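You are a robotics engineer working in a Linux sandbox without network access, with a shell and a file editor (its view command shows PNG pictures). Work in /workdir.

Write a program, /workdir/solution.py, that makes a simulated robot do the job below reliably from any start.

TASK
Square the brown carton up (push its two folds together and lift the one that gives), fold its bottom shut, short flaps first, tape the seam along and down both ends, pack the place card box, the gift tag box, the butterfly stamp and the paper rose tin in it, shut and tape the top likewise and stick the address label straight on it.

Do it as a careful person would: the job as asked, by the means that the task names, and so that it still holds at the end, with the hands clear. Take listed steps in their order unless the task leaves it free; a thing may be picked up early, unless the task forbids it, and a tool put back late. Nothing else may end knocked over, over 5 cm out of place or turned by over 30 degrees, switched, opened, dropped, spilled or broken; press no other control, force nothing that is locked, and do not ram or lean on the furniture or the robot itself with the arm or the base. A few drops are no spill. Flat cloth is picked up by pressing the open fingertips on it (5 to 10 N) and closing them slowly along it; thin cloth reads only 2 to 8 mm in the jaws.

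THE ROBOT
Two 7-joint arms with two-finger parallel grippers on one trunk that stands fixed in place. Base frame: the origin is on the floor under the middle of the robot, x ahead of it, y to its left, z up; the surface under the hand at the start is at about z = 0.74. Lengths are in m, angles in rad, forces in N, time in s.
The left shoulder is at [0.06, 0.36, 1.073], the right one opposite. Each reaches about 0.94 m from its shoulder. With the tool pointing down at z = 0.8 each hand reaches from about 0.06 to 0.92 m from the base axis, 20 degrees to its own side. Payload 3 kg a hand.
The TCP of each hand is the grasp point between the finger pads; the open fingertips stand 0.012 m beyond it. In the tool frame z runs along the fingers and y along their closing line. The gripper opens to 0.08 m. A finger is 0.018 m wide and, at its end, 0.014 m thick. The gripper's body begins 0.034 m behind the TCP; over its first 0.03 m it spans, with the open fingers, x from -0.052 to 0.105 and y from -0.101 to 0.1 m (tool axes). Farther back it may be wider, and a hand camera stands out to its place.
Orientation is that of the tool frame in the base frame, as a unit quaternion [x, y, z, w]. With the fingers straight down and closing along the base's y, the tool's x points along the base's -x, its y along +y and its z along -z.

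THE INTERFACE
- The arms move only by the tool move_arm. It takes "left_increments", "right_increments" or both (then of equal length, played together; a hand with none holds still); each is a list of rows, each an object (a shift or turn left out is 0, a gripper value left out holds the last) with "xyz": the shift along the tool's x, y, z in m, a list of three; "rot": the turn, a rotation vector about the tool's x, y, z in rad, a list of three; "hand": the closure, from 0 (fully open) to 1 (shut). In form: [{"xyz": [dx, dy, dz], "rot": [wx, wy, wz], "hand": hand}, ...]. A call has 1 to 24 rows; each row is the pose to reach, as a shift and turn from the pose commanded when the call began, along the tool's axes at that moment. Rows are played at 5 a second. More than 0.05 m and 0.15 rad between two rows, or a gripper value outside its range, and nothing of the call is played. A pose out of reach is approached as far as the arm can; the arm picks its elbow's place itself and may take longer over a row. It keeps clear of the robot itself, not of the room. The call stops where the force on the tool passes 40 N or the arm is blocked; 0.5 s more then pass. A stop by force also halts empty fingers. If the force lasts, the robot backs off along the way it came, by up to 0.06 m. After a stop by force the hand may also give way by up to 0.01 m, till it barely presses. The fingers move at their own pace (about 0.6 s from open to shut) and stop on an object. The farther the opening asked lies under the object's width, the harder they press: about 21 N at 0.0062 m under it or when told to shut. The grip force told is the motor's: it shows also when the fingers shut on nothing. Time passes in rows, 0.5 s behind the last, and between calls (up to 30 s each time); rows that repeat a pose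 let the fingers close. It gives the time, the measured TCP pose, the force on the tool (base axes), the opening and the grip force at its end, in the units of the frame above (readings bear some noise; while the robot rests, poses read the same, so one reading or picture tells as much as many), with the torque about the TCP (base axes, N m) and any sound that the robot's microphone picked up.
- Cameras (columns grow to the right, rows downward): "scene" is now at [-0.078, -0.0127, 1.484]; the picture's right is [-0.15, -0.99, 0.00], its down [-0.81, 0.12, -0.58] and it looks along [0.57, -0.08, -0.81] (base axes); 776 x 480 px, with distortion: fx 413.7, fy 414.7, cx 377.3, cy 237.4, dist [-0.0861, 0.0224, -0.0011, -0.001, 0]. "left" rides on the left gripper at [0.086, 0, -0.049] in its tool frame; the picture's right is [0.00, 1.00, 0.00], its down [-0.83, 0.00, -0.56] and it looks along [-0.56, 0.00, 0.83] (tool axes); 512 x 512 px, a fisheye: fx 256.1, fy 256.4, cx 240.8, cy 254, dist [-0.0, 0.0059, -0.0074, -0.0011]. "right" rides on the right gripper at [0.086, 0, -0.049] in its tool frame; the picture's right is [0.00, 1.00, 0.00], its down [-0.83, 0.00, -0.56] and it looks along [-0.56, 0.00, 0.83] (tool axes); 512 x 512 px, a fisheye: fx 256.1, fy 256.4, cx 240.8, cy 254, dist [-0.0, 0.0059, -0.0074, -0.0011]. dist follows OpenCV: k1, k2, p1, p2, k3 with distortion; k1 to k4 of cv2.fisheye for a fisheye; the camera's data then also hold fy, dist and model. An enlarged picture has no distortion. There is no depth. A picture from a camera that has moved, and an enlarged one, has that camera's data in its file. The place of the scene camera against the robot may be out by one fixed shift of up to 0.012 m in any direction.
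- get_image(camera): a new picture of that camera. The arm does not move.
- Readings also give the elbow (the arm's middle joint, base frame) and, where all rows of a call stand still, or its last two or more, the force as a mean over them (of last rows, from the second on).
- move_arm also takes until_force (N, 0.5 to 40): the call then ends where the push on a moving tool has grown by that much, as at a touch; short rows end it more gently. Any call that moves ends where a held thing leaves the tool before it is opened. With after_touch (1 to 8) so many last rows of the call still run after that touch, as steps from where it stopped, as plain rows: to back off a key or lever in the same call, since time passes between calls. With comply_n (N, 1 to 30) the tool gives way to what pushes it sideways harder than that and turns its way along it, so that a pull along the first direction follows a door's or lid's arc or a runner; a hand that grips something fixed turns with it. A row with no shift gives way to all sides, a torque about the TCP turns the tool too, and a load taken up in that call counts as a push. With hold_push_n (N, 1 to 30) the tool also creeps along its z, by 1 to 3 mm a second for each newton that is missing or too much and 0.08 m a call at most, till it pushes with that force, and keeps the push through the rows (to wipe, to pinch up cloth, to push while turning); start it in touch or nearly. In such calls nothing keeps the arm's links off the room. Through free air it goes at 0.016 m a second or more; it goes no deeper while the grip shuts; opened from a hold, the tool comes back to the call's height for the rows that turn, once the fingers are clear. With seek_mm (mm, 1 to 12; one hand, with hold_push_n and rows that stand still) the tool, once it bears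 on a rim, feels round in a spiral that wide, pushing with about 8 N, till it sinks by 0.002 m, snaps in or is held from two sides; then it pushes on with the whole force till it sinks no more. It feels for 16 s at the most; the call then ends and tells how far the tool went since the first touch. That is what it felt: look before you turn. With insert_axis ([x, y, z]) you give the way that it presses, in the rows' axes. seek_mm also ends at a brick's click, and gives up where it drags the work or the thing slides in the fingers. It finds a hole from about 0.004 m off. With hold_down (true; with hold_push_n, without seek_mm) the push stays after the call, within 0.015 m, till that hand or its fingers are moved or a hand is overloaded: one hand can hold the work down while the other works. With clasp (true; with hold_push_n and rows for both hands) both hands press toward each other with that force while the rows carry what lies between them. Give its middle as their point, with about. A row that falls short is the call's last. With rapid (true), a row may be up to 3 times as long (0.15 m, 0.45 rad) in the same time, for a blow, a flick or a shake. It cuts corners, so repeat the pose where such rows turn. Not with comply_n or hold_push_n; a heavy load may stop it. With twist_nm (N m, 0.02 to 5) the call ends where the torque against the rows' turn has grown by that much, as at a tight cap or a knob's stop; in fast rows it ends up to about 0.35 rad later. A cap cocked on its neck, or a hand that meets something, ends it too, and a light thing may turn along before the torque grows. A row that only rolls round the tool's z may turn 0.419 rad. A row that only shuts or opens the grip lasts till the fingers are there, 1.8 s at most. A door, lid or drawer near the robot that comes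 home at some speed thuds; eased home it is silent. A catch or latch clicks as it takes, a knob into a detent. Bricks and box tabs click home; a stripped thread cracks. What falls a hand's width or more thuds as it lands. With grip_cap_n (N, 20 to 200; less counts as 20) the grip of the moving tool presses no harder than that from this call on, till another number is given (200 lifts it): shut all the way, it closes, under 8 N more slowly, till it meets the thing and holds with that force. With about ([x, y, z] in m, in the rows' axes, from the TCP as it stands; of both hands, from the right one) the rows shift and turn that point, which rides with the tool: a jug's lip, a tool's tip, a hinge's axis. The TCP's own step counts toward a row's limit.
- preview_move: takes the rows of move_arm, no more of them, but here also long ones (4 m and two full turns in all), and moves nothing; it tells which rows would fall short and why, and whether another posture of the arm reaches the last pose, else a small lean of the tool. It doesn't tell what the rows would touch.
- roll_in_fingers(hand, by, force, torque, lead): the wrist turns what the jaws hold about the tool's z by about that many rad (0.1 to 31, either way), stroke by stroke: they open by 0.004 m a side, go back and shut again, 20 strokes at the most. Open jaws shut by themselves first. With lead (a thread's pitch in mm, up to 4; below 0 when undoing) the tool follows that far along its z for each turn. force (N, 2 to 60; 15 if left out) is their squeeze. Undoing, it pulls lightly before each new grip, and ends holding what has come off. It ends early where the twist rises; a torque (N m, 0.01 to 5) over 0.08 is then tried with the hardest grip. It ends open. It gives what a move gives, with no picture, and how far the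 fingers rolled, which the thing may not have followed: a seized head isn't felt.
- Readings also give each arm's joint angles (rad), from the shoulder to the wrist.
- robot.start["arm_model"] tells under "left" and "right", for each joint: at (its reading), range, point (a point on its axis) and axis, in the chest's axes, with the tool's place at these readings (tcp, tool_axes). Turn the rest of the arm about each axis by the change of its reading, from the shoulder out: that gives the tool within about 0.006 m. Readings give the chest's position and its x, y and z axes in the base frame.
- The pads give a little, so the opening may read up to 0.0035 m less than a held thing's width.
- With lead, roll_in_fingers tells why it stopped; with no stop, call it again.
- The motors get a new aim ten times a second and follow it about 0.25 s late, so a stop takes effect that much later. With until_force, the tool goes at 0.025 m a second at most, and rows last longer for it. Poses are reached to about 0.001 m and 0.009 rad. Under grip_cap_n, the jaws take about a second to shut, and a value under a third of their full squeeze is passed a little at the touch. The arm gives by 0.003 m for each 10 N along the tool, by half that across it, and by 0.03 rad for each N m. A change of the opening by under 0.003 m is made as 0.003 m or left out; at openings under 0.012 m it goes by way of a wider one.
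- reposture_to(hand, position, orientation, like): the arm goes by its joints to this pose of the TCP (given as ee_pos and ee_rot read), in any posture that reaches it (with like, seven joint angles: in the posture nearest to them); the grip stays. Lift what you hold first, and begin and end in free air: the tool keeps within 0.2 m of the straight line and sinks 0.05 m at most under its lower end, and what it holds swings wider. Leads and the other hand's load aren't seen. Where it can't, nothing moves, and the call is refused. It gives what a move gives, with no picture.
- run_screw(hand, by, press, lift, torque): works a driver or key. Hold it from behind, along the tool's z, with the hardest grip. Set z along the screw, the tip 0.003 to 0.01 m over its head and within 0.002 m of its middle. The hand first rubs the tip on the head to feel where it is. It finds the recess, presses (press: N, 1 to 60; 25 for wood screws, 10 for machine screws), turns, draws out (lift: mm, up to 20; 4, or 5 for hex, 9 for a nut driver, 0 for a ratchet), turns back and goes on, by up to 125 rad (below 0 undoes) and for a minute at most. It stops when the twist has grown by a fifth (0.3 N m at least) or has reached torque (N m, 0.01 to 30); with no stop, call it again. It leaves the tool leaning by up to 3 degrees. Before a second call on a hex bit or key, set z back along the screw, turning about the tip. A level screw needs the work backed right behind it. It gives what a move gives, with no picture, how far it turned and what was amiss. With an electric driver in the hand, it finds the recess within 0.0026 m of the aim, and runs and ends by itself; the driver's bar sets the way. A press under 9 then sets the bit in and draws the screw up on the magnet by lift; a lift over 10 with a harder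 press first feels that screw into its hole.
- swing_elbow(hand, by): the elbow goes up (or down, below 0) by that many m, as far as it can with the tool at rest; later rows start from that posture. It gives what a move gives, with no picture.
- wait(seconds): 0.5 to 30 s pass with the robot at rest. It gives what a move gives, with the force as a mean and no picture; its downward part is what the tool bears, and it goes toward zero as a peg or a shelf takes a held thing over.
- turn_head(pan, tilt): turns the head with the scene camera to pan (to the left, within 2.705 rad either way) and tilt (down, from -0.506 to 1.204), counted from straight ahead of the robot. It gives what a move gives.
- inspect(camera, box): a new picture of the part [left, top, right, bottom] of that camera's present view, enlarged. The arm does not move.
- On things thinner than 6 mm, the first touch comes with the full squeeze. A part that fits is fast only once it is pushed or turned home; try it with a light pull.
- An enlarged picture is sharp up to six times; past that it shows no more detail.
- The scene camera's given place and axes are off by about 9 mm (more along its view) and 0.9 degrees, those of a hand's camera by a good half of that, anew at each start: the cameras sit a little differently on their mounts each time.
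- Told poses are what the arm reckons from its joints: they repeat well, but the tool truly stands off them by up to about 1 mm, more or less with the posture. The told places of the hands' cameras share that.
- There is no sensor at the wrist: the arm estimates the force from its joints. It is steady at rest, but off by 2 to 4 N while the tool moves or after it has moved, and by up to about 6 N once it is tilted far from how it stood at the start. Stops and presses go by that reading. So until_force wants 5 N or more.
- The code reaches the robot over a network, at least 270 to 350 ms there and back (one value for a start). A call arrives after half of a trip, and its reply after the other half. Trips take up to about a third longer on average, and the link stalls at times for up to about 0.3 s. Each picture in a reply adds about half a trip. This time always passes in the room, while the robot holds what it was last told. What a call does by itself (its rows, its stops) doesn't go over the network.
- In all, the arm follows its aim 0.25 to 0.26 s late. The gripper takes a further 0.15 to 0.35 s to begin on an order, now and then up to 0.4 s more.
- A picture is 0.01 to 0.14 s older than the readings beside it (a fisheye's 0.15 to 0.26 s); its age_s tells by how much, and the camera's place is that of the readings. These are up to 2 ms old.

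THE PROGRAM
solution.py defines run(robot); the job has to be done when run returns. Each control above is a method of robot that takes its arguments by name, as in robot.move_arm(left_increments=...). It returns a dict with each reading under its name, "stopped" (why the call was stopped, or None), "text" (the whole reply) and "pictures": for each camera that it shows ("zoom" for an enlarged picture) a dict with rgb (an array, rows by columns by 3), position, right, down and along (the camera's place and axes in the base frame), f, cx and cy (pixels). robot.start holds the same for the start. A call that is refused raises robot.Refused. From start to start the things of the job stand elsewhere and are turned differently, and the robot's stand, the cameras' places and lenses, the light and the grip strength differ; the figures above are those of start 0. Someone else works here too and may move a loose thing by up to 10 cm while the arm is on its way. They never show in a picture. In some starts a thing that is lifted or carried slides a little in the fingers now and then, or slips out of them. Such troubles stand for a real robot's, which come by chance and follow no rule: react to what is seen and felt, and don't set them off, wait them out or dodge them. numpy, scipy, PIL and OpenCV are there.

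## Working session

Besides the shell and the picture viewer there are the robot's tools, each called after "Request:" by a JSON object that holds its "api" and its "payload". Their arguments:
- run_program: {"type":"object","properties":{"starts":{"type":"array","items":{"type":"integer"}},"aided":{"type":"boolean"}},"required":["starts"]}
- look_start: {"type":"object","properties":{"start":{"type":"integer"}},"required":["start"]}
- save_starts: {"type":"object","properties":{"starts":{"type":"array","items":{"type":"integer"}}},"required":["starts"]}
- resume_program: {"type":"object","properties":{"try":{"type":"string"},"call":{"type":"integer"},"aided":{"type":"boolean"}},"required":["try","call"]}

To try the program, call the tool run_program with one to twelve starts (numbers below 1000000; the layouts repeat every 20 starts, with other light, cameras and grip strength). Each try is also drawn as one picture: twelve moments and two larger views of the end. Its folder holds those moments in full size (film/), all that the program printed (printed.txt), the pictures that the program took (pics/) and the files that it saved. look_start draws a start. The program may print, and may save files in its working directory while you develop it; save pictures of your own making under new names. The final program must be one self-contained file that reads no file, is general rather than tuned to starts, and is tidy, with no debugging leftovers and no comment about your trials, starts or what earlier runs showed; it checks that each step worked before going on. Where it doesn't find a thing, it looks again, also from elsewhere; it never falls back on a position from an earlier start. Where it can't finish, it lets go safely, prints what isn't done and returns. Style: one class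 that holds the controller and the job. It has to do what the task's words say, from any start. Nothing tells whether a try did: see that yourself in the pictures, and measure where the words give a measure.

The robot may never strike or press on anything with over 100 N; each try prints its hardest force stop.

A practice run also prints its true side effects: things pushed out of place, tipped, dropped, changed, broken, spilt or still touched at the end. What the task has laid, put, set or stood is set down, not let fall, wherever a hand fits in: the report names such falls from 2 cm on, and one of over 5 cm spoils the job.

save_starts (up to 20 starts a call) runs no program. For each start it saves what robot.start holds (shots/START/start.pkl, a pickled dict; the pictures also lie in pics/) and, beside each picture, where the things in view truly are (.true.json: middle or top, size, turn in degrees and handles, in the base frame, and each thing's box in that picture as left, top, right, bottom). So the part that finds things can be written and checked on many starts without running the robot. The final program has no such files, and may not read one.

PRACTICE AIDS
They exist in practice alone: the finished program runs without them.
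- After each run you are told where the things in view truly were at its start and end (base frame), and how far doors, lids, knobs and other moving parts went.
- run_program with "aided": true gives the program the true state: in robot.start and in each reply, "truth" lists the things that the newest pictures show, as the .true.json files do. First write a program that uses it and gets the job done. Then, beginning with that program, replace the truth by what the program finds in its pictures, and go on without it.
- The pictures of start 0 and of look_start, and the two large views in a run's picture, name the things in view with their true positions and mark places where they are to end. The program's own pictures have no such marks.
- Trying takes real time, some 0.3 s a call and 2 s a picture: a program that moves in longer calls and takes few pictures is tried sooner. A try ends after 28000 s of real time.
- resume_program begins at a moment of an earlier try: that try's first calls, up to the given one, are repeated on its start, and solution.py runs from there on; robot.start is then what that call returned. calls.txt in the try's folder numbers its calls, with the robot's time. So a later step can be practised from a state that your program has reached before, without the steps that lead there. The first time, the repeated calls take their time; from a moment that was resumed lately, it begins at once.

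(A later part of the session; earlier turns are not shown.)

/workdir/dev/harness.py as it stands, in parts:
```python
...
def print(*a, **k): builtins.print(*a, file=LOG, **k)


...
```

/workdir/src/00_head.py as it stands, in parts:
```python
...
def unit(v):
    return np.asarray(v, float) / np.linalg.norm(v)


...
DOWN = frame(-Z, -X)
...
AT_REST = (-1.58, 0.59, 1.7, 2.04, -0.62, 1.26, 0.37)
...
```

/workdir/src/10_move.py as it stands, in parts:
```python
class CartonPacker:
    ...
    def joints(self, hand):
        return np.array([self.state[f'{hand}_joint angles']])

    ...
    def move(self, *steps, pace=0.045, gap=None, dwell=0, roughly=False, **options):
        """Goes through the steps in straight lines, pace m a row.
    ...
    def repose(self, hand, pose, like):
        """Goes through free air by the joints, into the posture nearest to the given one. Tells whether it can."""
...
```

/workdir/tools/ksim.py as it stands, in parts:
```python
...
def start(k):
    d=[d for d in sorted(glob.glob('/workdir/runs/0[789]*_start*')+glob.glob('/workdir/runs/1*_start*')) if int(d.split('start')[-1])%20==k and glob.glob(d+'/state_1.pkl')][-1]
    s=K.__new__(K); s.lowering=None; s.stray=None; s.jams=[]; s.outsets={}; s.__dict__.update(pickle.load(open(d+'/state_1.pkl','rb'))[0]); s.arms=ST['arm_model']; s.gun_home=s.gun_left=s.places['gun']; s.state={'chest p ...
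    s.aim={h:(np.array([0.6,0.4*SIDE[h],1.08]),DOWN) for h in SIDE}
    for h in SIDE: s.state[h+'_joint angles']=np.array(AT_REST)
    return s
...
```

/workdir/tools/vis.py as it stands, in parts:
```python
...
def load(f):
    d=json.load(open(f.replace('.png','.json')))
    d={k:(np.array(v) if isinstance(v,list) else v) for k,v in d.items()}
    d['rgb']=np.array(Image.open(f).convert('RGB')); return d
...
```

```bash
cd /workdir; python3 - <<'E'
import pickle,glob,numpy as np
np.set_printoptions(precision=2,suppress=True,linewidth=200)
a=pickle.load(open('shots/0/start.pkl','rb'))['arm_model']
print(np.array(a['right']['range']).T)
n=0
for f in sorted(glob.glob('runs/*/joints.pkl')):
    L=pickle.load(open(f,'rb'))[0]
    for e in L:
        if e['control']=='reposture_to' and 'ok' in e['k'] and ('lay_label' in e['stack'] and 'peel_label' not in e['stack'] and 'approach' in e['stack']) and e['k']['ok']:
            h=e['k']['hand']
            print(f.split('/')[1],h,np.array(e['before'][h][0]),'->',np.array(e['after'][h][0]),e['stack'][-3:]); n+=1
print(n)
E
sed -n '/def at_label/,/^$/p' src/30_poses.py; grep -n "reposture" runs/098_start219/calls.txt | tail -5 | cut -c1-400
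```

```text
[[-2.86 -1.73 -2.86  0.1  -2.86 -0.58 -3.65]
 [ 2.86  1.73  2.86  3.04  2.86  3.12  2.08]]
080_start31 right [-2.    0.73  1.84  2.44 -1.43  0.74 -0.41] -> [-0.64  0.94  1.43  1.94 -0.9   0.65 -1.74] ['approach', 'hover', 'prepare']
080_start33 left [ 0.    0.99  1.31  1.76 -1.51  0.56 -3.4 ] -> [-0.92  0.78  1.45  1.9  -0.08  1.53  0.2 ] ['approach', 'hover', 'prepare']
080_start35 right [-2.31  1.33  1.86  2.64 -1.36  0.9  -1.3 ] -> [-0.79  0.82  1.53  2.2  -0.92  0.53 -1.61] ['approach', 'hover', 'prepare']
080_start36 right [-1.97  0.83  1.99  2.62 -1.41  0.69 -0.56] -> [-0.13  0.84  1.2   1.72 -0.89  0.59 -1.49] ['approach', 'hover', 'prepare']
080_start37 right [-2.21  1.21  1.8   2.53 -1.22  0.8  -1.49] -> [-0.74  0.84  1.49  2.13 -0.91  0.55 -1.62] ['approach', 'hover', 'prepare']
081_start52 left [-0.05  0.91  1.31  1.82 -1.6   0.61 -3.16] -> [-1.13  0.73  1.48  1.96 -0.1   1.62  0.07] ['hover', 'prepare', 'prepare']
081_start53 left [-0.01  1.    1.32  1.76 -1.52  0.56 -3.4 ] -> [-0.75  0.76  1.33  1.78 -0.05  1.55  0.18] ['hover', 'prepare', 'prepare']
081_start58 right [-2.45  1.35  1.87  2.67 -1.11  0.91 -1.74] -> [-1.04  1.17  1.75  2.44 -1.28  0.78 -1.4 ] ['hover', 'prepare', 'prepare']
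082_start70 left [-0.53  0.87  1.76  2.37 -1.8   1.01 -2.56] -> [-1.32  0.74  1.64  2.13 -0.09  1.57  0.09] ['hover', 'prepare', 'prepare']
082_start72 left [-0.03  0.92  1.3   1.8  -1.59  0.6  -3.19] -> [-1.02  0.45  1.28  1.96  0.13  1.61 -0.14] ['hover', 'prepare', 'prepare']
082_start78 right [ 0.61 -1.15 -1.24  2.69 -0.94  0.73 -1.84] -> [ 2.13 -1.04 -1.41  2.42 -1.22  0.68 -1.36] ['hover', 'prepare', 'prepare']
083_start90 left [-0.53  0.87  1.76  2.37 -1.8   1.01 -2.54] -> [-1.29  0.73  1.62  2.11 -0.1   1.59  0.07] ['hover', 'prepare', 'prepare']
083_start99 right [-1.18 -0.74  1.12  2.62  1.33  0.6  -2.53] -> [-0.21  0.22  1.11  2.22  0.17  0.26 -2.15] ['hover', 'prepare', 'prepare']
092_start110 left [-0.53  0.87  1.76  2.37 -1.79  1.01 -2.55] -> [-1.31  0.74  1.64  2.12 -0.1   1.58  0.09] ['hover', 'prepare', 'prepare']
092_start112 left [-0.05  0.91  1.31  1.82 -1.6   0.6  -3.16] -> [-0.9   0.74  1.31  1.75 -0.09  1.68  0.04] ['hover', 'prepare', 'prepare']
092_start113 left [-0.01  1.    1.33  1.77 -1.52  0.57 -3.4 ] -> [-0.78  0.73  1.33  1.82 -0.01  1.53  0.18] ['hover', 'prepare', 'prepare']
092_start118 right [-2.46  1.31  1.87  2.67 -1.1   0.86 -1.71] -> [-1.02  1.02  1.73  2.42 -1.18  0.66 -1.41] ['hover', 'prepare', 'prepare']
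093_start120 right [ 0.24 -0.4  -0.64  2.69 -0.82  0.23 -0.93] -> [-0.97  0.93  1.71  2.4  -1.13  0.59 -1.39] ['hover', 'prepare', 'prepare']
093_start121 right [ 0.21 -0.45 -0.12  2.7  -0.9   0.62 -0.1 ] -> [-0.43  0.77  1.34  1.98 -0.89  0.51 -1.52] ['hover', 'prepare', 'prepare']
093_start125 left [0.46 0.51 0.72 1.87 0.02 0.14 1.71] -> [-0.41  0.37  0.72  1.77  0.31  1.65 -0.19] ['hover', 'prepare', 'prepare']
093_start132 left [-0.06  0.9   1.32  1.83 -1.61  0.6  -3.14] -> [-0.9   0.78  1.3   1.7  -0.12  1.72  0.03] ['hover', 'prepare', 'prepare']
21
    def at_label(hand, along, height):
        """The fingertips over the label's middle line, slanting so that they close across its faces.

514:514 1160.6 s reposture_to
521:521 1171.9 s reposture_to
534:534 1197.6 s reposture_to
560:560 1275.0 s reposture_to
567:567 1291.7 s reposture_to
```

```bash
cd /workdir; cat > dev/x36.py <<'E'


def EXTRA(s):
    s.held = {'right': 'label'}
    h = 'right'
    def show(t): print(t, s.joints(h)[0], s.pose(h)[0], s.pose(h)[1].as_quat())
    show('begin')
    j = s.joints(h)[0].copy(); f = j.copy(); f[4] += np.pi; f[5] *= -1; f[6] -= np.pi
    p, R = s.aim[h]
    home = (np.array([0.6, -0.4, 1.08]), DOWN)
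    for name, pose, like in (('home', home, AT_REST), ('flip in place', (p, R), f), ('flip higher', (p + 0.15 * Z, R), f), ('flip higher fwd', (p + 0.15 * Z + 0.15 * X, R), f), ('home high', (home[0] + 0.15 * Z, DOWN), AT_REST)):
        ok = s.repose(h, pose, like); show('%s %s' % (name, ok))
        if ok: return
    s.move({h: (np.array([0.7, -0.4, 1.2]), R)}, roughly=True); show('moved up')
    p, R = s.aim[h]
    for name, pose, like in (('home', home, AT_REST), ('flip in place', (p, R), f), ('home high', (home[0] + 0.15 * Z, DOWN), AT_REST)):
        ok = s.repose(h, pose, like); show('%s %s' % (name, ok))
        if ok: return
E
python3 tools/build.py 13 13 -r 099 -v lay_label,P,Q -x dev/x36.py; sed -n '/def at_label/,/def on_label/p' src/30_poses.py; sed -n 528,545p runs/098_start219/calls.txt
```

```text
resume 099_start219 call 616
    def at_label(hand, along, height):
        """The fingertips over the label's middle line, slanting so that they close across its faces.

        The left hand comes in askew, which keeps its wrist off the right shoulder."""
        part, skew = (TIP - 0.007 * X, -30) if hand == 'left' else (TIP, 0)
        return {hand: bring(part, (along, 0, FEEDER + height), turn(Y, 55) * turn(Z, skew) * frame(X, -Y))}

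    @staticmethod
    def on_label(hand, along, height, tilt=0):
528 1185.1 s move_arm
529 1187.2 s move_arm
530 1188.3 s move_arm
531 1190.7 s move_arm
532 1193.0 s move_arm
533 1193.4 s inspect
534 1197.6 s reposture_to
535 1201.5 s move_arm
536 1201.8 s get_image
537 1204.5 s move_arm
538 1206.8 s move_arm
539 1208.8 s move_arm
540 1213.5 s move_arm
541 1216.1 s move_arm
542 1216.5 s inspect
543 1227.4 s move_arm
544 1229.2 s move_arm
545 1230.7 s move_arm
```

Request:
{"api": "resume_program", "payload": {"try": "098_start219", "call": 542, "aided": true}}

```text
start 219: the program ran to its end; ended at 1222 s after 9 calls; force stops 0; side effects: oc label is still touched; picture: runs/102_start219/film.png
truly, at the start (base frame, m): brown carton middle [0.356, 0.149, 0.742], turned -85.0 degrees; place card box middle [0.442, 0.388, 0.762], turned 100.0 degrees; brown carton inside top [0.312, 0.146, 0.818], turned -85.0 degrees; gift tag box middle [0.423, 0.48, 0.76], turned 100.0 degrees; butterfly stamp middle [0.572, 0.41, 0.759], turned 105.0 degrees; paper rose tin middle [0.556, 0.502, 0.762], turned 100.0 degrees; address label middle [0.468, -0.418, 0.815], turned -94.0 degrees; carton leaflet middle [0.722, 0.074, 0.873], turned -83.0 degrees; brown carton back top flap middle [0.457, 0.008, 0.751], turned to 0.0 degrees (shut 90.0, open 0.0); order board middle [0.495, 0.444, 0.743], turned 100.0 degrees; brown carton back wall middle [0.369, 0.0, 0.751], turned to 178.0 degrees (shut 90.0, open 0.0); brown carton front top flap middle [0.445, 0.157, 0.742], turned to 0.0 degrees (shut 90.0, open 0.0); brown carton left top flap middle [0.438, 0.192, 0.748], turned to 0.0 degrees (shut 90.0, open 0.0); brown carton left wall middle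 [0.353, 0.184, 0.748], turned to 2.0 degrees (shut 90.0, open 0.0); red parcel tape gun middle [0.402, -0.231, 0.769], turned 0.0 degrees; brown carton back bottom flap middle [0.28, -0.008, 0.751], turned to 0.0 degrees (shut 90.0, open 0.0)
truly, at the end (base frame, m): brown carton middle [0.502, 0.12, 0.792], turned -108.0 degrees; address label middle [0.611, -0.41, 1.049], turned -94.0 degrees; label feeder middle [0.494, -0.42, 0.777], turned -94.0 degrees; brown carton left top flap middle [0.453, 0.21, 0.839], turned to 90.4 degrees (shut 90.0, open 0.0); brown carton left wall middle [0.463, 0.247, 0.792], turned to 87.5 degrees (shut 90.0, open 0.0); order board middle [0.495, 0.444, 0.743], turned 100.0 degrees; brown carton front top flap middle [0.466, 0.132, 0.843], turned to 90.3 degrees (shut 90.0, open 0.0); brown carton back top flap middle [0.391, 0.15, 0.843], turned to 90.3 degrees (shut 90.0, open 0.0); red parcel tape gun middle [0.401, -0.229, 0.769], turned 1.0 degrees; carton leaflet middle [0.722, 0.074, 0.873], turned -83.0 degrees; brown carton back wall middle [0.354, 0.161, 0.792], turned to 92.5 degrees (shut 90.0, open 0.0)
truly, parts that move: brown carton back top flap turns from 90 (shut) to 0 (open) degrees: 0 at the start, 0 to 90.3 on the way, 90.3 at the end; brown carton back wall turns from 90 (shut) to 0 (open) degrees: 178 at the start, 92.5 to 178 on the way, 92.5 at the end; brown carton front top flap turns from 90 (shut) to 0 (open) degrees: 0 at the start, 0 to 90.3 on the way, 90.3 at the end; brown carton left top flap turns from 90 (shut) to 0 (open) degrees: 0 at the start, 0 to 90.4 on the way, 90.4 at the end; brown carton left wall turns from 90 (shut) to 0 (open) degrees: 2 at the start, 2 to 87.5 on the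 way, 87.5 at the end; brown carton back bottom flap turns from 90 (shut) to 0 (open) degrees: 0 at the start, 0 to 0 on the way, 0 at the end
```

```bash
cd /workdir; cut -c1-260 runs/102*/log.txt | head -70
```

```text
begin [-1.29  -0.164  0.988  2.218 -2.569 -0.466  0.923] [ 0.536 -0.416  1.05 ] [-0.653  0.695 -0.222  0.204]
  #617 repose right ['<module>', 'run'] [-1.6  0.6  1.7  2.  -0.6  1.3  0.4] it found no way there; nothing moved
home False [-1.29  -0.164  0.988  2.218 -2.569 -0.466  0.923] [ 0.536 -0.416  1.05 ] [-0.653  0.695 -0.222  0.204]
  #618 repose right ['<module>', 'run'] [-1.3 -0.2  1.   2.2  0.6  0.5 -2.2] it found no way there; nothing moved
flip in place False [-1.29  -0.164  0.988  2.218 -2.569 -0.466  0.923] [ 0.536 -0.416  1.05 ] [-0.653  0.695 -0.222  0.204]
  #619 repose right ['<module>', 'run'] [-1.3 -0.2  1.   2.2  0.6  0.5 -2.2] it found no way there; nothing moved
flip higher False [-1.29  -0.164  0.988  2.218 -2.569 -0.466  0.923] [ 0.536 -0.416  1.05 ] [-0.653  0.695 -0.222  0.204]
  #620 repose right ['<module>', 'run'] [-1.3 -0.2  1.   2.2  0.6  0.5 -2.2] it found no way there; nothing moved
flip higher fwd False [-1.29  -0.164  0.988  2.218 -2.569 -0.466  0.923] [ 0.536 -0.416  1.05 ] [-0.653  0.695 -0.222  0.204]
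  #621 repose right ['<module>', 'run'] [-1.6  0.6  1.7  2.  -0.6  1.3  0.4] it found no way there; nothing moved
home high False [-1.29  -0.164  0.988  2.218 -2.569 -0.466  0.923] [ 0.536 -0.416  1.05 ] [-0.653  0.695 -0.222  0.204]
moved up [-2.019 -0.101  1.812  1.941 -2.845 -0.574  1.262] [ 0.585 -0.411  1.097] [-0.651  0.695 -0.223  0.208]
  #623 repose right ['<module>', 'run'] [-1.6  0.6  1.7  2.  -0.6  1.3  0.4] it found no way there; nothing moved
home False [-2.019 -0.101  1.812  1.941 -2.845 -0.574  1.262] [ 0.585 -0.411  1.097] [-0.651  0.695 -0.223  0.208]
  #624 repose right ['<module>', 'run'] [-1.3 -0.2  1.   2.2  0.6  0.5 -2.2] it found no way there; nothing moved
flip in place False [-2.019 -0.101  1.812  1.941 -2.845 -0.574  1.262] [ 0.585 -0.411  1.097] [-0.651  0.695 -0.223  0.208]
  #625 repose right ['<module>', 'run'] [-1.6  0.6  1.7  2.  -0.6  1.3  0.4] it found no way there; nothing moved
home high False [-2.019 -0.101  1.812  1.941 -2.845 -0.574  1.262] [ 0.585 -0.411  1.097] [-0.651  0.695 -0.223  0.208]
```

```bash
cd /workdir; cat > dev/x36.py <<'E'


def EXTRA(s):
    s.held = {'right': 'label'}
    h = 'right'
    def fk(j):
        arm = s.arms[h]; spin, shift = np.eye(3), np.array(s.state['chest position'])
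        for point, axis, angle in zip(arm['point'], arm['axis'], j - arm['at']):
            q = shift + spin @ point; spin = spin @ Rotation.from_rotvec(angle * unit(axis)).as_matrix(); shift = q - spin @ point
        return shift + spin @ arm['tcp'], Rotation.from_matrix(spin @ np.transpose(arm['tool_axes']))
    def show(t): print(t, s.joints(h)[0], s.pose(h)[0], s.pose(h)[1].as_quat(), s.pose(h)[1].apply(Z))
    show('begin')
    j = s.joints(h)[0].copy()
    for k in range(1, 7):
        f = j + k / 6 * (AT_REST - j)
        print(fk(f)[0], fk(f)[1].apply(Z))
    ok = s.repose(h, s.aim[h], j); show('same %s' % ok)
    for k in range(1, 7):
        f = j + k / 6 * (AT_REST - j)
        ok = s.repose(h, fk(f), f); show('%d %s' % (k, ok))
E
python3 tools/build.py 13 13 -r 099 -v lay_label,P,Q -x dev/x36.py
```

```text
resume 099_start219 call 616
```

Request:
{"api": "resume_program", "payload": {"try": "098_start219", "call": 542, "aided": true}}

```text
start 219: the program ran to its end; ended at 1227 s after 7 calls; force stops 0; side effects: oc label is still touched; picture: runs/103_start219/film.png
truly, at the start (base frame, m): brown carton middle [0.356, 0.149, 0.742], turned -85.0 degrees; place card box middle [0.442, 0.388, 0.762], turned 100.0 degrees; brown carton inside top [0.312, 0.146, 0.818], turned -85.0 degrees; gift tag box middle [0.423, 0.48, 0.76], turned 100.0 degrees; butterfly stamp middle [0.572, 0.41, 0.759], turned 105.0 degrees; paper rose tin middle [0.556, 0.502, 0.762], turned 100.0 degrees; address label middle [0.468, -0.418, 0.815], turned -94.0 degrees; carton leaflet middle [0.722, 0.074, 0.873], turned -83.0 degrees; brown carton back top flap middle [0.457, 0.008, 0.751], turned to 0.0 degrees (shut 90.0, open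 0.0); order board middle [0.495, 0.444, 0.743], turned 100.0 degrees; brown carton back wall middle [0.369, 0.0, 0.751], turned to 178.0 degrees (shut 90.0, open 0.0); brown carton front top flap middle [0.445, 0.157, 0.742], turned to 0.0 degrees (shut 90.0, open 0.0); brown carton left top flap middle [0.438, 0.192, 0.748], turned to 0.0 degrees (shut 90.0, open 0.0); brown carton left wall middle [0.353, 0.184, 0.748], turned to 2.0 degrees (shut 90.0, open 0.0); red parcel tape gun middle [0.402, -0.231, 0.769], turned 0.0 degrees; brown carton back bottom flap middle [0.28, -0.008, 0.751], turned to 0.0 degrees (shut 90.0, open 0.0)
truly, at the end (base frame, m): brown carton middle [0.502, 0.12, 0.792], turned -108.0 degrees; address label middle [0.602, -0.404, 1.023], turned 180.0 degrees; label feeder middle [0.494, -0.42, 0.777], turned -94.0 degrees; brown carton left top flap middle [0.453, 0.21, 0.839], turned to 90.4 degrees (shut 90.0, open 0.0); brown carton left wall middle [0.463, 0.247, 0.792], turned to 87.5 degrees (shut 90.0, open 0.0); order board middle [0.495, 0.444, 0.743], turned 100.0 degrees; brown carton front top flap middle [0.466, 0.132, 0.843], turned to 90.3 degrees (shut 90.0, open 0.0); red parcel tape gun middle [0.401, -0.229, 0.769], turned 1.0 degrees; brown carton back top flap middle [0.391, 0.15, 0.843], turned to 90.3 degrees (shut 90.0, open 0.0); carton leaflet middle [0.722, 0.074, 0.873], turned -83.0 degrees; tea towel middle [0.695, -0.686, 0.756], its own corners [[0.67, -0.613, 0.741], [0.567, -0.709, 0.741], [0.812, -0.739, 0.744], [0.743, -0.571, 0.742]], 28% lying open; brown carton back wall middle [0.354, 0.161, 0.792], turned to 92.5 degrees (shut 90.0, open 0.0)
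truly, parts that move: brown carton back top flap turns from 90 (shut) to 0 (open) degrees: 0 at the start, 0 to 90.3 on the way, 90.3 at the end; brown carton back wall turns from 90 (shut) to 0 (open) degrees: 178 at the start, 92.5 to 178 on the way, 92.5 at the end; brown carton front top flap turns from 90 (shut) to 0 (open) degrees: 0 at the start, 0 to 90.3 on the way, 90.3 at the end; brown carton left top flap turns from 90 (shut) to 0 (open) degrees: 0 at the start, 0 to 90.4 on the way, 90.4 at the end; brown carton left wall turns from 90 (shut) to 0 (open) degrees: 2 at the start, 2 to 87.5 on the way, 87.5 at the end; brown carton back bottom flap turns from 90 (shut) to 0 (open) degrees: 0 at the start, 0 to 0 on the way, 0 at the end
```

```bash
cd /workdir; cut -c1-260 runs/103*/log.txt | head -70
```

```text
begin [-1.29  -0.164  0.988  2.218 -2.569 -0.466  0.923] [ 0.536 -0.416  1.05 ] [-0.653  0.695 -0.222  0.204] [ 0.573 -0.042 -0.818]
[ 0.62  -0.393  1.069] [ 0.756 -0.059 -0.652]
[ 0.677 -0.401  1.094] [ 0.812 -0.192 -0.552]
[ 0.701 -0.428  1.105] [ 0.733 -0.344 -0.587]
[ 0.693 -0.449  1.095] [ 0.542 -0.395 -0.741]
[ 0.656 -0.442  1.078] [ 0.281 -0.274 -0.92 ]
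[ 0.599 -0.404  1.078] [-0.006 -0.003 -1.   ]
same True [-1.29  -0.164  0.988  2.218 -2.569 -0.466  0.923] [ 0.536 -0.416  1.05 ] [-0.653  0.695 -0.222  0.204] [ 0.573 -0.042 -0.818]
1 True [-1.325 -0.031  1.103  2.173 -2.325 -0.178  0.915] [ 0.619 -0.394  1.068] [-0.538  0.732 -0.273  0.317] [ 0.758 -0.059 -0.65 ]
2 True [-1.424  0.096  1.264  2.161 -1.923  0.113  0.738] [ 0.676 -0.402  1.093] [-0.391  0.79  -0.301  0.365] [ 0.811 -0.19  -0.553]
3 True [-1.375  0.176  1.269  2.128 -1.574  0.363  0.653] [ 0.702 -0.428  1.104] [-0.236  0.859 -0.295  0.346] [ 0.733 -0.343 -0.587]
4 True [-1.485  0.34   1.464  2.1   -1.271  0.686  0.553] [ 0.693 -0.448  1.095] [-0.106  0.927 -0.244  0.264] [ 0.541 -0.396 -0.741]
5 True [-1.534  0.433  1.569  2.073 -0.911  0.948  0.44 ] [ 0.656 -0.443  1.077] [-0.021  0.98  -0.142  0.14 ] [ 0.28  -0.272 -0.921]
6 True [-1.58   0.604  1.703  2.04  -0.634  1.264  0.379] [ 0.599 -0.404  1.078] [ 0.003  1.    -0.001 -0.002] [-0.004 -0.002 -1.   ]
```

```bash
cd /workdir; sed -n '/def slide_flat/,/def squeeze/p' src/40_carton.py; sed -n '/def on_flat/,/def at_folds/p' src/30_poses.py; for s in 212 216 218; do echo $s; cat runs/098_start$s/printed.txt; ls runs/098_start$s/pics | tail -32 | grep png | tr '\n' ' '; echo; done; cat tools/mont.py
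```

```text
    def slide_flat(self, tolerance):
        """Slides the flat carton to where it is best squared up."""
        for _ in range(3):
            place, goal = self.places['flat carton'], self.squaring_place(self.around_carton(), tolerance)[0]
            if apart(goal, place) == 0:
                return
            there = self.approach('flat carton', self.on_flat(0.0125), 0.07, 0, [placed(goal, self.on_flat(0.0085))])
            if apart(there, place) == 0:
                self.play(place, self.on_flat(0.017), pace=0.02)
                self.play(place, self.on_flat(0.0085), pace=0.003)
                self.play(goal, self.on_flat(0.0085), pace=0.005)
                self.shift(SIDE, 0.02 * Z, pace=0.01)
                self.rest()
                self.places['flat carton'], tolerance = goal, 0.008
                self.find('flat carton')

    def squeeze(self, place):
    def on_flat(self, height):
        """Both hands on top of the flat carton."""
        return {'left': self.inward('left', (0.035, 0.09, height - 0.0045), 0),
                'right': self.inward('right', (0.035, -0.225, height), 0)}

    def at_folds(self, angle, squeeze, right_tilt=8, left_angle=0, left_tilt=8, shift=0):
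212
Trouble: the gun slipped out of the right hand.
Trouble: the place card box slipped out of the left hand.
Trouble: stopped in row 11 (left hand): the force on the tool passed its limit at 40 N (the readings are from after the stop); the commanded pose is now the measured one.
Trouble: stopped in row 7 (left hand): the force on the tool passed its limit at 40 N (the readings are from after the stop); the commanded pose is now the measured one.
Not done: pack the place card box, pack the gift tag box, pack the butterfly stamp, pack the paper rose tin, fold the top shut, tape the top, stick the label on.
246_right.png 280_scene.png 281_zoom.png 283_right.png 287_zoom.png 290_zoom.png 304_zoom.png 309_zoom.png 322_zoom.png 326_zoom.png 334_zoom.png 337_left.png 340_left.png 349_scene.png 350_zoom.png 352_left.png 
216
Trouble: the place card box slipped out of the left hand.
Trouble: the gun slipped out of the right hand.
Trouble: stopped in row 2 (right hand): the force on the tool passed its limit at 40 N (the readings are from after the stop); the commanded pose is now the measured one.
Trouble: the fallen gun could not be gripped.
Not done: tape the top, stick the label on.
532_right.png 536_zoom.png 539_scene.png 541_right.png 547_right.png 551_zoom.png 554_scene.png 556_right.png 562_right.png 566_zoom.png 569_scene.png 571_right.png 577_right.png 581_zoom.png 584_scene.png 586_right.png 
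218
Trouble: the place card box could not be gripped.
Trouble: the place card box could not be gripped.
Trouble: the place card box could not be gripped.
Not done: pack the place card box, pack the gift tag box, pack the butterfly stamp, pack the paper rose tin, fold the top shut, tape the top, stick the label on.
332_left.png 338_left.png 344_left.png 352_left.png 362_left.png 368_left.png 376_left.png 382_left.png 388_left.png 396_left.png 406_left.png 412_left.png 420_left.png 426_left.png 432_left.png 439_left.png 
import sys
from PIL import Image, ImageDraw
# usage: mont.py out cols scale files...
out=sys.argv[1]; cols=int(sys.argv[2]); sc=float(sys.argv[3]); fs=sys.argv[4:]
ims=[Image.open(f).convert('RGB') for f in fs]
ims=[i.resize((int(i.width*sc),int(i.height*sc)),Image.LANCZOS) if sc!=1 else i for i in ims]
w=max(i.width for i in ims); h=max(i.height for i in ims)
rows=(len(ims)+cols-1)//cols
M=Image.new('RGB',(w*cols,h*rows))
for k,(i,f) in enumerate(zip(ims,fs)):
    ImageDraw.Draw(i).text((3,3),f.split('/')[-1],fill=(255,0,255))
    M.paste(i,(w*(k%cols),h*(k//cols)))
M.save(out)
```

```bash
cd /workdir; python3 tools/mont.py /tmp/m.png 3 0.8 runs/098_start212/pics/349_scene.png runs/098_start212/pics/352_left.png runs/098_start218/pics/332_left.png runs/098_start216/pics/539_scene.png runs/098_start216/pics/541_right.png runs/098_start218/pics/000_scene.png
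```

```text
(no output)
```

View /tmp/m.png

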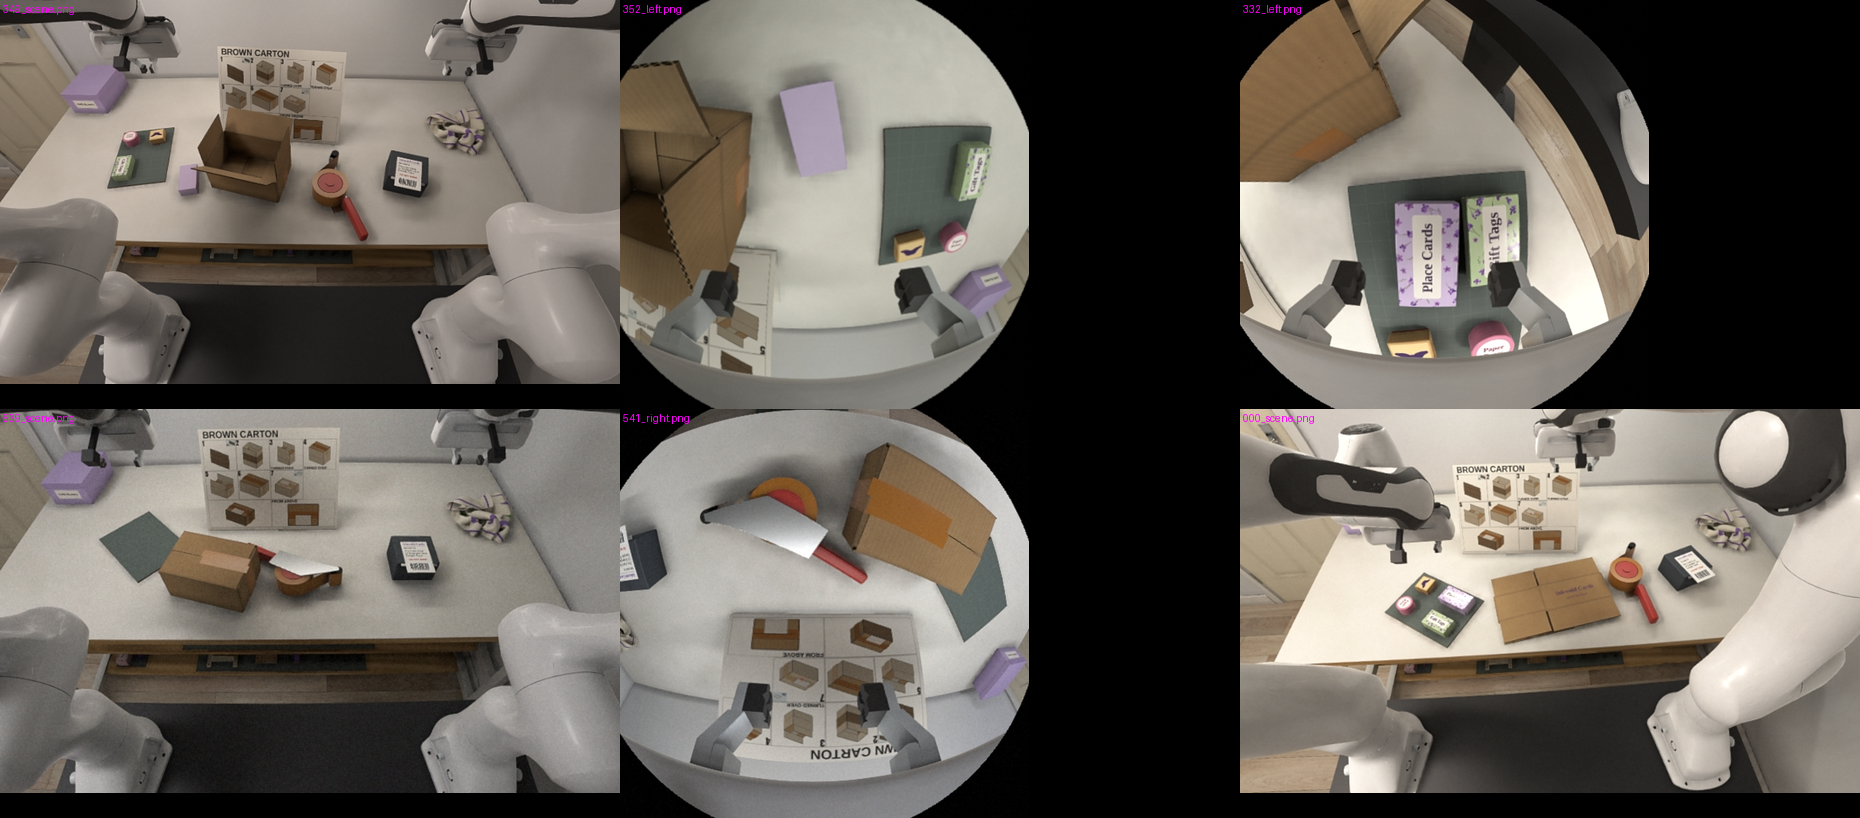

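```bash
cd /workdir; cat tools/ksim.py; sed -n '/def station/,/def roll_over/p' src/40_carton.py; cat dev/x33.py; cat dev/x31.py; python3 --version
```

```text
"""offline kinematic run: ksim.py [layout ...] [-v] [-s first last]"""
import sys,traceback; sys.path.insert(0,'/workdir/tools')
exec(open('/workdir/tools/off.py').read())
ST=pickle.load(open('/workdir/shots/0/start.pkl','rb'))
class K(CartonPacker):
    def where(s): return [f.name for f in traceback.extract_stack() if f.name not in ('hover','approach','prepare','grasp','grasp_gun','where','move','play','shift','rise','roll','fold','grip','repose','press')][-1]
    def roll_over(s,hold,goal,shapes):
        if '-p' in sys.argv: print('    goal',goal[[0,1,3]],'gun',s.places['gun'][[0,1,3]])
        super().roll_over(hold,goal,shapes)
    def pose(s,h): return s.aim[h]
    def force(s,h): return np.zeros(3)
    def gap(s,h): return s.width
    def grasp(s,name,step,width,*a,**k): s.width=width; return super().grasp(name,step,width,*a,**k)
    def look(s,*a,**k): return None
    def see(s,name,*a,**k): return not (name=='label' and s.held)
    def find(s,name): return s.places[name]
    def squeeze(s,p): s.sq=6-getattr(s,'sq',6); return s.sq if s.where()!='open_folds' or traceback.extract_stack()[-2].line.startswith('free') else 6
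    def press(s,h,d,f,most): s.shift([h],0.012*d); return 0.012
    def taped(s,top):
        s.hover(s.places['carton'], {'right': (np.array([0, -0.15, top]), frame(-Z, -Y))}, 0.1, 0.08); s.tp=not getattr(s,'tp',True); return s.tp
    def leave(s,place,shapes,doubt=0.014): s.sq=6; super().leave(place,shapes,doubt)
    def move(s,*steps,pace=0.045,roughly=False,**k):
        for h in SIDE:
            if not any(h in st for st in steps): continue
            q=np.array([s.state[h+'_joint angles']]); worst=9; low,high=np.transpose(s.arms[h]['range'])
            for row in rows_through({h:s.aim[h]},[st for st in steps if h in st]):
                for _ in range(3): q,l=s.toward(h,q,row[h])
                m=min(np.minimum(q-low,high-q).min(),l[0,16],l[0,17])
                if m<worst: worst,wq,wk=m,q[0],np.r_[l[0,:14],9,9,l[0,16:18]].argmin()
            s.aim[h]=row[h]; s.state[h+'_joint angles']=q[0]; w=s.where()
            if worst<0.03 and not roughly and (w,h) not in s.said: s.said.add((w,h)); print('   !',w,h[0],'%.2f'%worst,'k%d'%wk,wq.round(1))
        return True
    def repose(s,h,pose,like):
        q=np.array([like],float)
        for _ in range(12): q,l=s.toward(h,q,pose)
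        s.jump=np.abs(q[0]-s.state[h+'_joint angles']).max(); s.n+=1
        s.aim[h]=pose; s.state[h+'_joint angles']=q[0]; return True
    def strain(s,*a): r=super().strain(*a); s.ls.append(r.min(initial=9)); return r
    def prepare(s,h,pose,steps,**k):
        s.ls=[]; s.jump=0; super().prepare(h,pose,steps,**k); a=s.ls[0]; best=min(s.ls); q=np.array([s.state[h+'_joint angles']])
        b=s.strain(h,q,s.aim[h],[{h:pose},*steps])[0] if s.jump else a
        if b>1.3 or '-v' in sys.argv and s.jump: print('   ',s.where(),h[0],'%.2f -> %.2f (%.2f)'%(a,b,best),q[0].round(1))
def start(k):
    d=[d for d in sorted(glob.glob('/workdir/runs/0[789]*_start*')+glob.glob('/workdir/runs/1*_start*')) if int(d.split('start')[-1])%20==k and glob.glob(d+'/state_1.pkl')][-1]
    s=K.__new__(K); s.lowering=None; s.stray=None; s.jams=[]; s.outsets={}; s.__dict__.update(pickle.load(open(d+'/state_1.pkl','rb'))[0]); s.arms=ST['arm_model']; s.gun_home=s.gun_left=s.places['gun']; s.state={'chest position':ST['chest position']}; s.said=set(); s.wall=-np.array([92,82,87,92,87,77,92,87,87,87,72,92,72,82,87,92,77,92,92,82])[k]/100; s.n=0
    s.aim={h:(np.array([0.6,0.4*SIDE[h],1.08]),DOWN) for h in SIDE}
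    for h in SIDE: s.state[h+'_joint angles']=np.array(AT_REST)
    return s
if __name__=='__main__':
    for k in [int(a) for a in sys.argv[1:] if a.isdigit()] or range(20):
        s=start(k); t=time.time(); print('layout',k)
        for what,*acts in s.steps()[1:]:
            for a in acts:
                try: a()
                except RuntimeError as e: print('   ERR',what,e)
        if '-v' in sys.argv: print('   %.0f s'%(time.time()-t),s.n,'reposes')
    def station(self, mid, *steps):
        """The place with the most room to fold and tape the carton at, and to take these steps too."""
        top = mid + LID
        turning = [placed(np.array([0, 0, 0, yaw]), self.at_corners(diagonal, top - 0.025, 0.02))
                   for diagonal, yaws in ((1, (0, 50, 100)), (-1, (-80, -40, 0))) for yaw in yaws]
        folding = [self.beside_long_flaps(mid + HINGE, SPREAD if mid == UPRIGHT else 0)]
        taping = [self.with_roller(0.113, top, 50), self.with_roller(0.13, top - 0.055, 80)]
        places = self.grid(np.array([0, 0, TABLE, -15]), np.arange(0.4, 0.585, 0.005), np.arange(-0.07, 0.24, 0.005), 0)
        things = self.around_carton()
        room = np.min([self.room(self.swept(turning + folding + list(steps)), places, things),
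                       self.room(self.swept(taping), places, things - {'gun'}),
                       self.room(self.beads(disc(0, 0, 0.137, 0, count=48)), places, things),
                       self.room(self.beads(disc(0, 0, 0.118, 0)), places, ['table edge'])], axis=0)
        if mid == UPRIGHT:
            room = np.min([room] + [self.grasps(name, places)[1].max(0) + 0.004 for name in GOODS], axis=0)
        strain = (0.05 * np.linalg.norm(places[:, :2] - (0.51, 0.05), axis=1)
                  + (self.cramp(turning, places, 0.35) + self.cramp(steps, places, 0.25)) / 4)
        return self.roomiest(places, room, strain)

    def roll_over(self, hold, goal, shapes):

def EXTRA(s):
    """tip goods on purpose, then recover"""
    s.places['carton'] = s.places.pop('flat carton') + (0, -0.08, 0, 0); s.shapes = []
    rng = np.random.default_rng(int(abs(s.places['gun'][0]) * 1e6))
    for rep in range(2):
      for n in GOODS:
        L, W, H = GOODS[n]
        try:
            if not any(s.grasp(n, s.best_grasp(n), W, spare=sp) for sp in (0.016, 0.01, 0.005)): print('NOGRIP', n); return
            s.shift(['left'], 0.04 * Z, pace=0.01); p, R = s.aim['left']
            h = rng.uniform(0.05, 0.2); q = R * turn(X, rng.choice([-1, 1]) * (rng.uniform(25, 50) if rep == 0 else rng.uniform(0, 15)))
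            s.move({'left': (p + h * Z, R)}, {'left': (p + h * Z, q)}, roughly=True); s.grip('left', 0.08)
            s.stray, s.places[n] = n, np.append(s.pose('left')[0][:2], (TABLE, 0)); s.rest(); s.look('scene'); t = s.truth[n]
            print('DROP', n, 'h %.2f' % h, t['centre'], 'tilt', t['tilt'], 'yaw', t['yaw'])
            for k in range(2):
                try: s.find_stray(); break
                except RuntimeError as e: print('  ERR', e); s.let_go()
            s.rest(); s.look('scene'); t = s.truth[n]; print('  END', t['centre'], 'tilt', t['tilt'], s.err(n), 'z %.3f' % s.places[n][2])
            if s.stray: return
        except RuntimeError as e: print('  ERR2', e); return

def EXTRA(s):
    s.stray = 'gun'; s.places['gun'] = np.array([0.37, -0.075, TABLE, 0]); s.wall = -0.8; s.shapes = standing(BOTTOM_UP, 42)
    s.rest(); print(s.attempt(lambda: None)); print('END', s.places['gun'], s.truth['red parcel tape gun'])
Python 3.13.15
```

```bash
cd /workdir; grep -l "slipped out of the left" runs/*/printed.txt runs/*/log.txt 2>/dev/null | while read f; do echo $f $(grep -h -B4 "slipped out of the left" $f | grep -E "TROUBLE (at|left)|slipped out of the left" | cut -c1-150 | tr '\n' ' '); done | cut -c1-420; grep -c "slipped out of the right" runs/09[2-8]*/printed.txt runs/09[2-8]*/log.txt 2>/dev/null | grep -v ":0" | tr '\n' ' '
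```

```text
runs/097_start206/printed.txt Trouble: the place card box slipped out of the left hand.
runs/098_start211/printed.txt Trouble: the gift tag box slipped out of the left hand.
runs/098_start212/printed.txt Trouble: the place card box slipped out of the left hand.
runs/098_start216/printed.txt Trouble: the place card box slipped out of the left hand.
runs/079_start21/log.txt TROUBLE at call 306 t 713 ['<lambda>:1291', 'pack:1202', 'approach:801', 'hover:792', 'rise:364', 'move:303', 'check_loads:320'] TROUBLE left [0.497 0.375 0.933] [-0.4 -2.3 1.7] [-1.37 0.68 1.54 2.31 -0.93 1.43 -0.19] Trouble: the butterfly stamp slipped out of the left hand.
runs/080_start35/log.txt TROUBLE at call 327 t 685 ['<lambda>:1308', 'pack:1208', 'approach:807', 'hover:798', 'rise:365', 'move:304', 'check_loads:321'] TROUBLE left [0.676 0.306 0.932] [-1.8 0.6 0.7] [-0.68 0.95 1.06 1.45 -0.6 1.6 0.6 ] Trouble: the butterfly stamp slipped out of the left hand.
runs/091_start104/log.txt TROUBLE at call 341 t 771 ['<lambda>:1493', 'pack:1394', 'approach:929', 'hover:918', 'rise:445', 'move:332', 'check_loads:349'] TROUBLE left [0.706 0.394 1.049] [-0.9 -3. 1.7] [-0.8 0.67 1.03 1.48 -0.57 1.5 0.02] Trouble: the paper rose tin slipped out of the left hand.
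runs/093_start126/log.txt TROUBLE at call 292 t 638 ['<lambda>:1508', 'pack:1409', 'approach:944', 'hover:933', 'rise:458', 'move:334', 'check_loads:352'] TROUBLE left [0.733 0.405 1.006] [ 2. 0.8 -0.9] [-0.88 0.8 1.21 1.67 -1.21 1.39 -1.19] Trouble: the gift tag box slipped out of the left hand. TROUBLE at call 338 t 726 ['<lambda>:1508', 'pack:1409', 'approach:944', 'hover:933', 'rise:458', 'move:334', 'check_loads
runs/097_start200/printed.txt:1 runs/098_start212/printed.txt:1 runs/098_start216/printed.txt:1 runs/098_start217/printed.txt:2 runs/092_start110/log.txt:1 runs/093_start124/log.txt:1 runs/096_start160/log.txt:5 runs/096_start161/log.txt:5 runs/096_start162/log.txt:3 runs/096_start163/log.txt:3 runs/096_start164/log.txt:1 runs/096_start165/log.txt:5 runs/096_start166/log.txt:1 runs/096_start167/log.txt:1 
```

```bash
cd /workdir; for s in 097_start206 098_start211 098_start212 098_start216; do echo $s; ls runs/$s/pics | grep png | awk -F_ '$1>280 && $1<400' | tr '\n' ' '; echo; done; sed -n 334,356p runs/098_start212/calls.txt | tr '\n' ';'; grep -h -B3 "slipped out of the right" runs/092_start110/log.txt runs/093_start124/log.txt | cut -c1-200
```

```text
097_start206
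285_zoom.png 289_zoom.png 303_zoom.png 307_zoom.png 315_zoom.png 317_left.png 321_left.png 329_scene.png 330_zoom.png 332_left.png 335_left.png 338_left.png 343_zoom.png 351_left.png 354_left.png 359_zoom.png 367_left.png 370_left.png 375_zoom.png 383_left.png 386_left.png 391_zoom.png 398_zoom.png 
098_start211
288_zoom.png 293_zoom.png 307_zoom.png 310_zoom.png 319_zoom.png 321_left.png 324_left.png 329_zoom.png 337_left.png 340_left.png 347_scene.png 348_zoom.png 350_left.png 353_left.png 356_left.png 361_zoom.png 369_left.png 372_left.png 377_zoom.png 384_left.png 388_left.png 393_zoom.png 
098_start212
281_zoom.png 283_right.png 287_zoom.png 290_zoom.png 304_zoom.png 309_zoom.png 322_zoom.png 326_zoom.png 334_zoom.png 337_left.png 340_left.png 349_scene.png 350_zoom.png 352_left.png 
098_start216
284_zoom.png 287_zoom.png 301_zoom.png 306_zoom.png 319_zoom.png 323_zoom.png 331_zoom.png 334_left.png 337_left.png 345_scene.png 346_zoom.png 348_left.png 351_left.png 354_left.png 359_zoom.png 367_left.png 370_left.png 375_zoom.png 383_left.png 386_left.png 391_zoom.png 398_left.png 
TROUBLE at call 109 t 275 ['<lambda>:1362', 'tape_half:1354', 'stroke:1322', 'take_gun:1239', 'move:332', 'check_loads:349']
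TROUBLE left [0.477 0.299 0.936] [ 0.7 -1.8  5.3] [-1.64  1.26  1.62  2.5  -0.94  1.14 -1.13]
TROUBLE right [ 0.382 -0.092  0.997] [ 1.1 -2.7  0.7] [ 1.33 -0.49 -0.74  2.75 -0.2   0.53 -2.31]
Trouble: the gun slipped out of the right hand.
--
TROUBLE at call 109 t 260 ['<lambda>:1369', 'tape_half:1361', 'stroke:1329', 'take_gun:1245', 'shift:355', 'move:334', 'check_loads:352']
TROUBLE left [0.541 0.124 0.936] [-0.8  0.9  7. ] [-1.06  1.14  1.49  2.23 -0.92  0.95 -0.9 ]
TROUBLE right [ 0.548 -0.303  0.817] [-2.   0.4 -1. ] [-1.4   1.16  1.23  2.51 -2.27  0.8  -1.75]
Trouble: the gun slipped out of the right hand.
```

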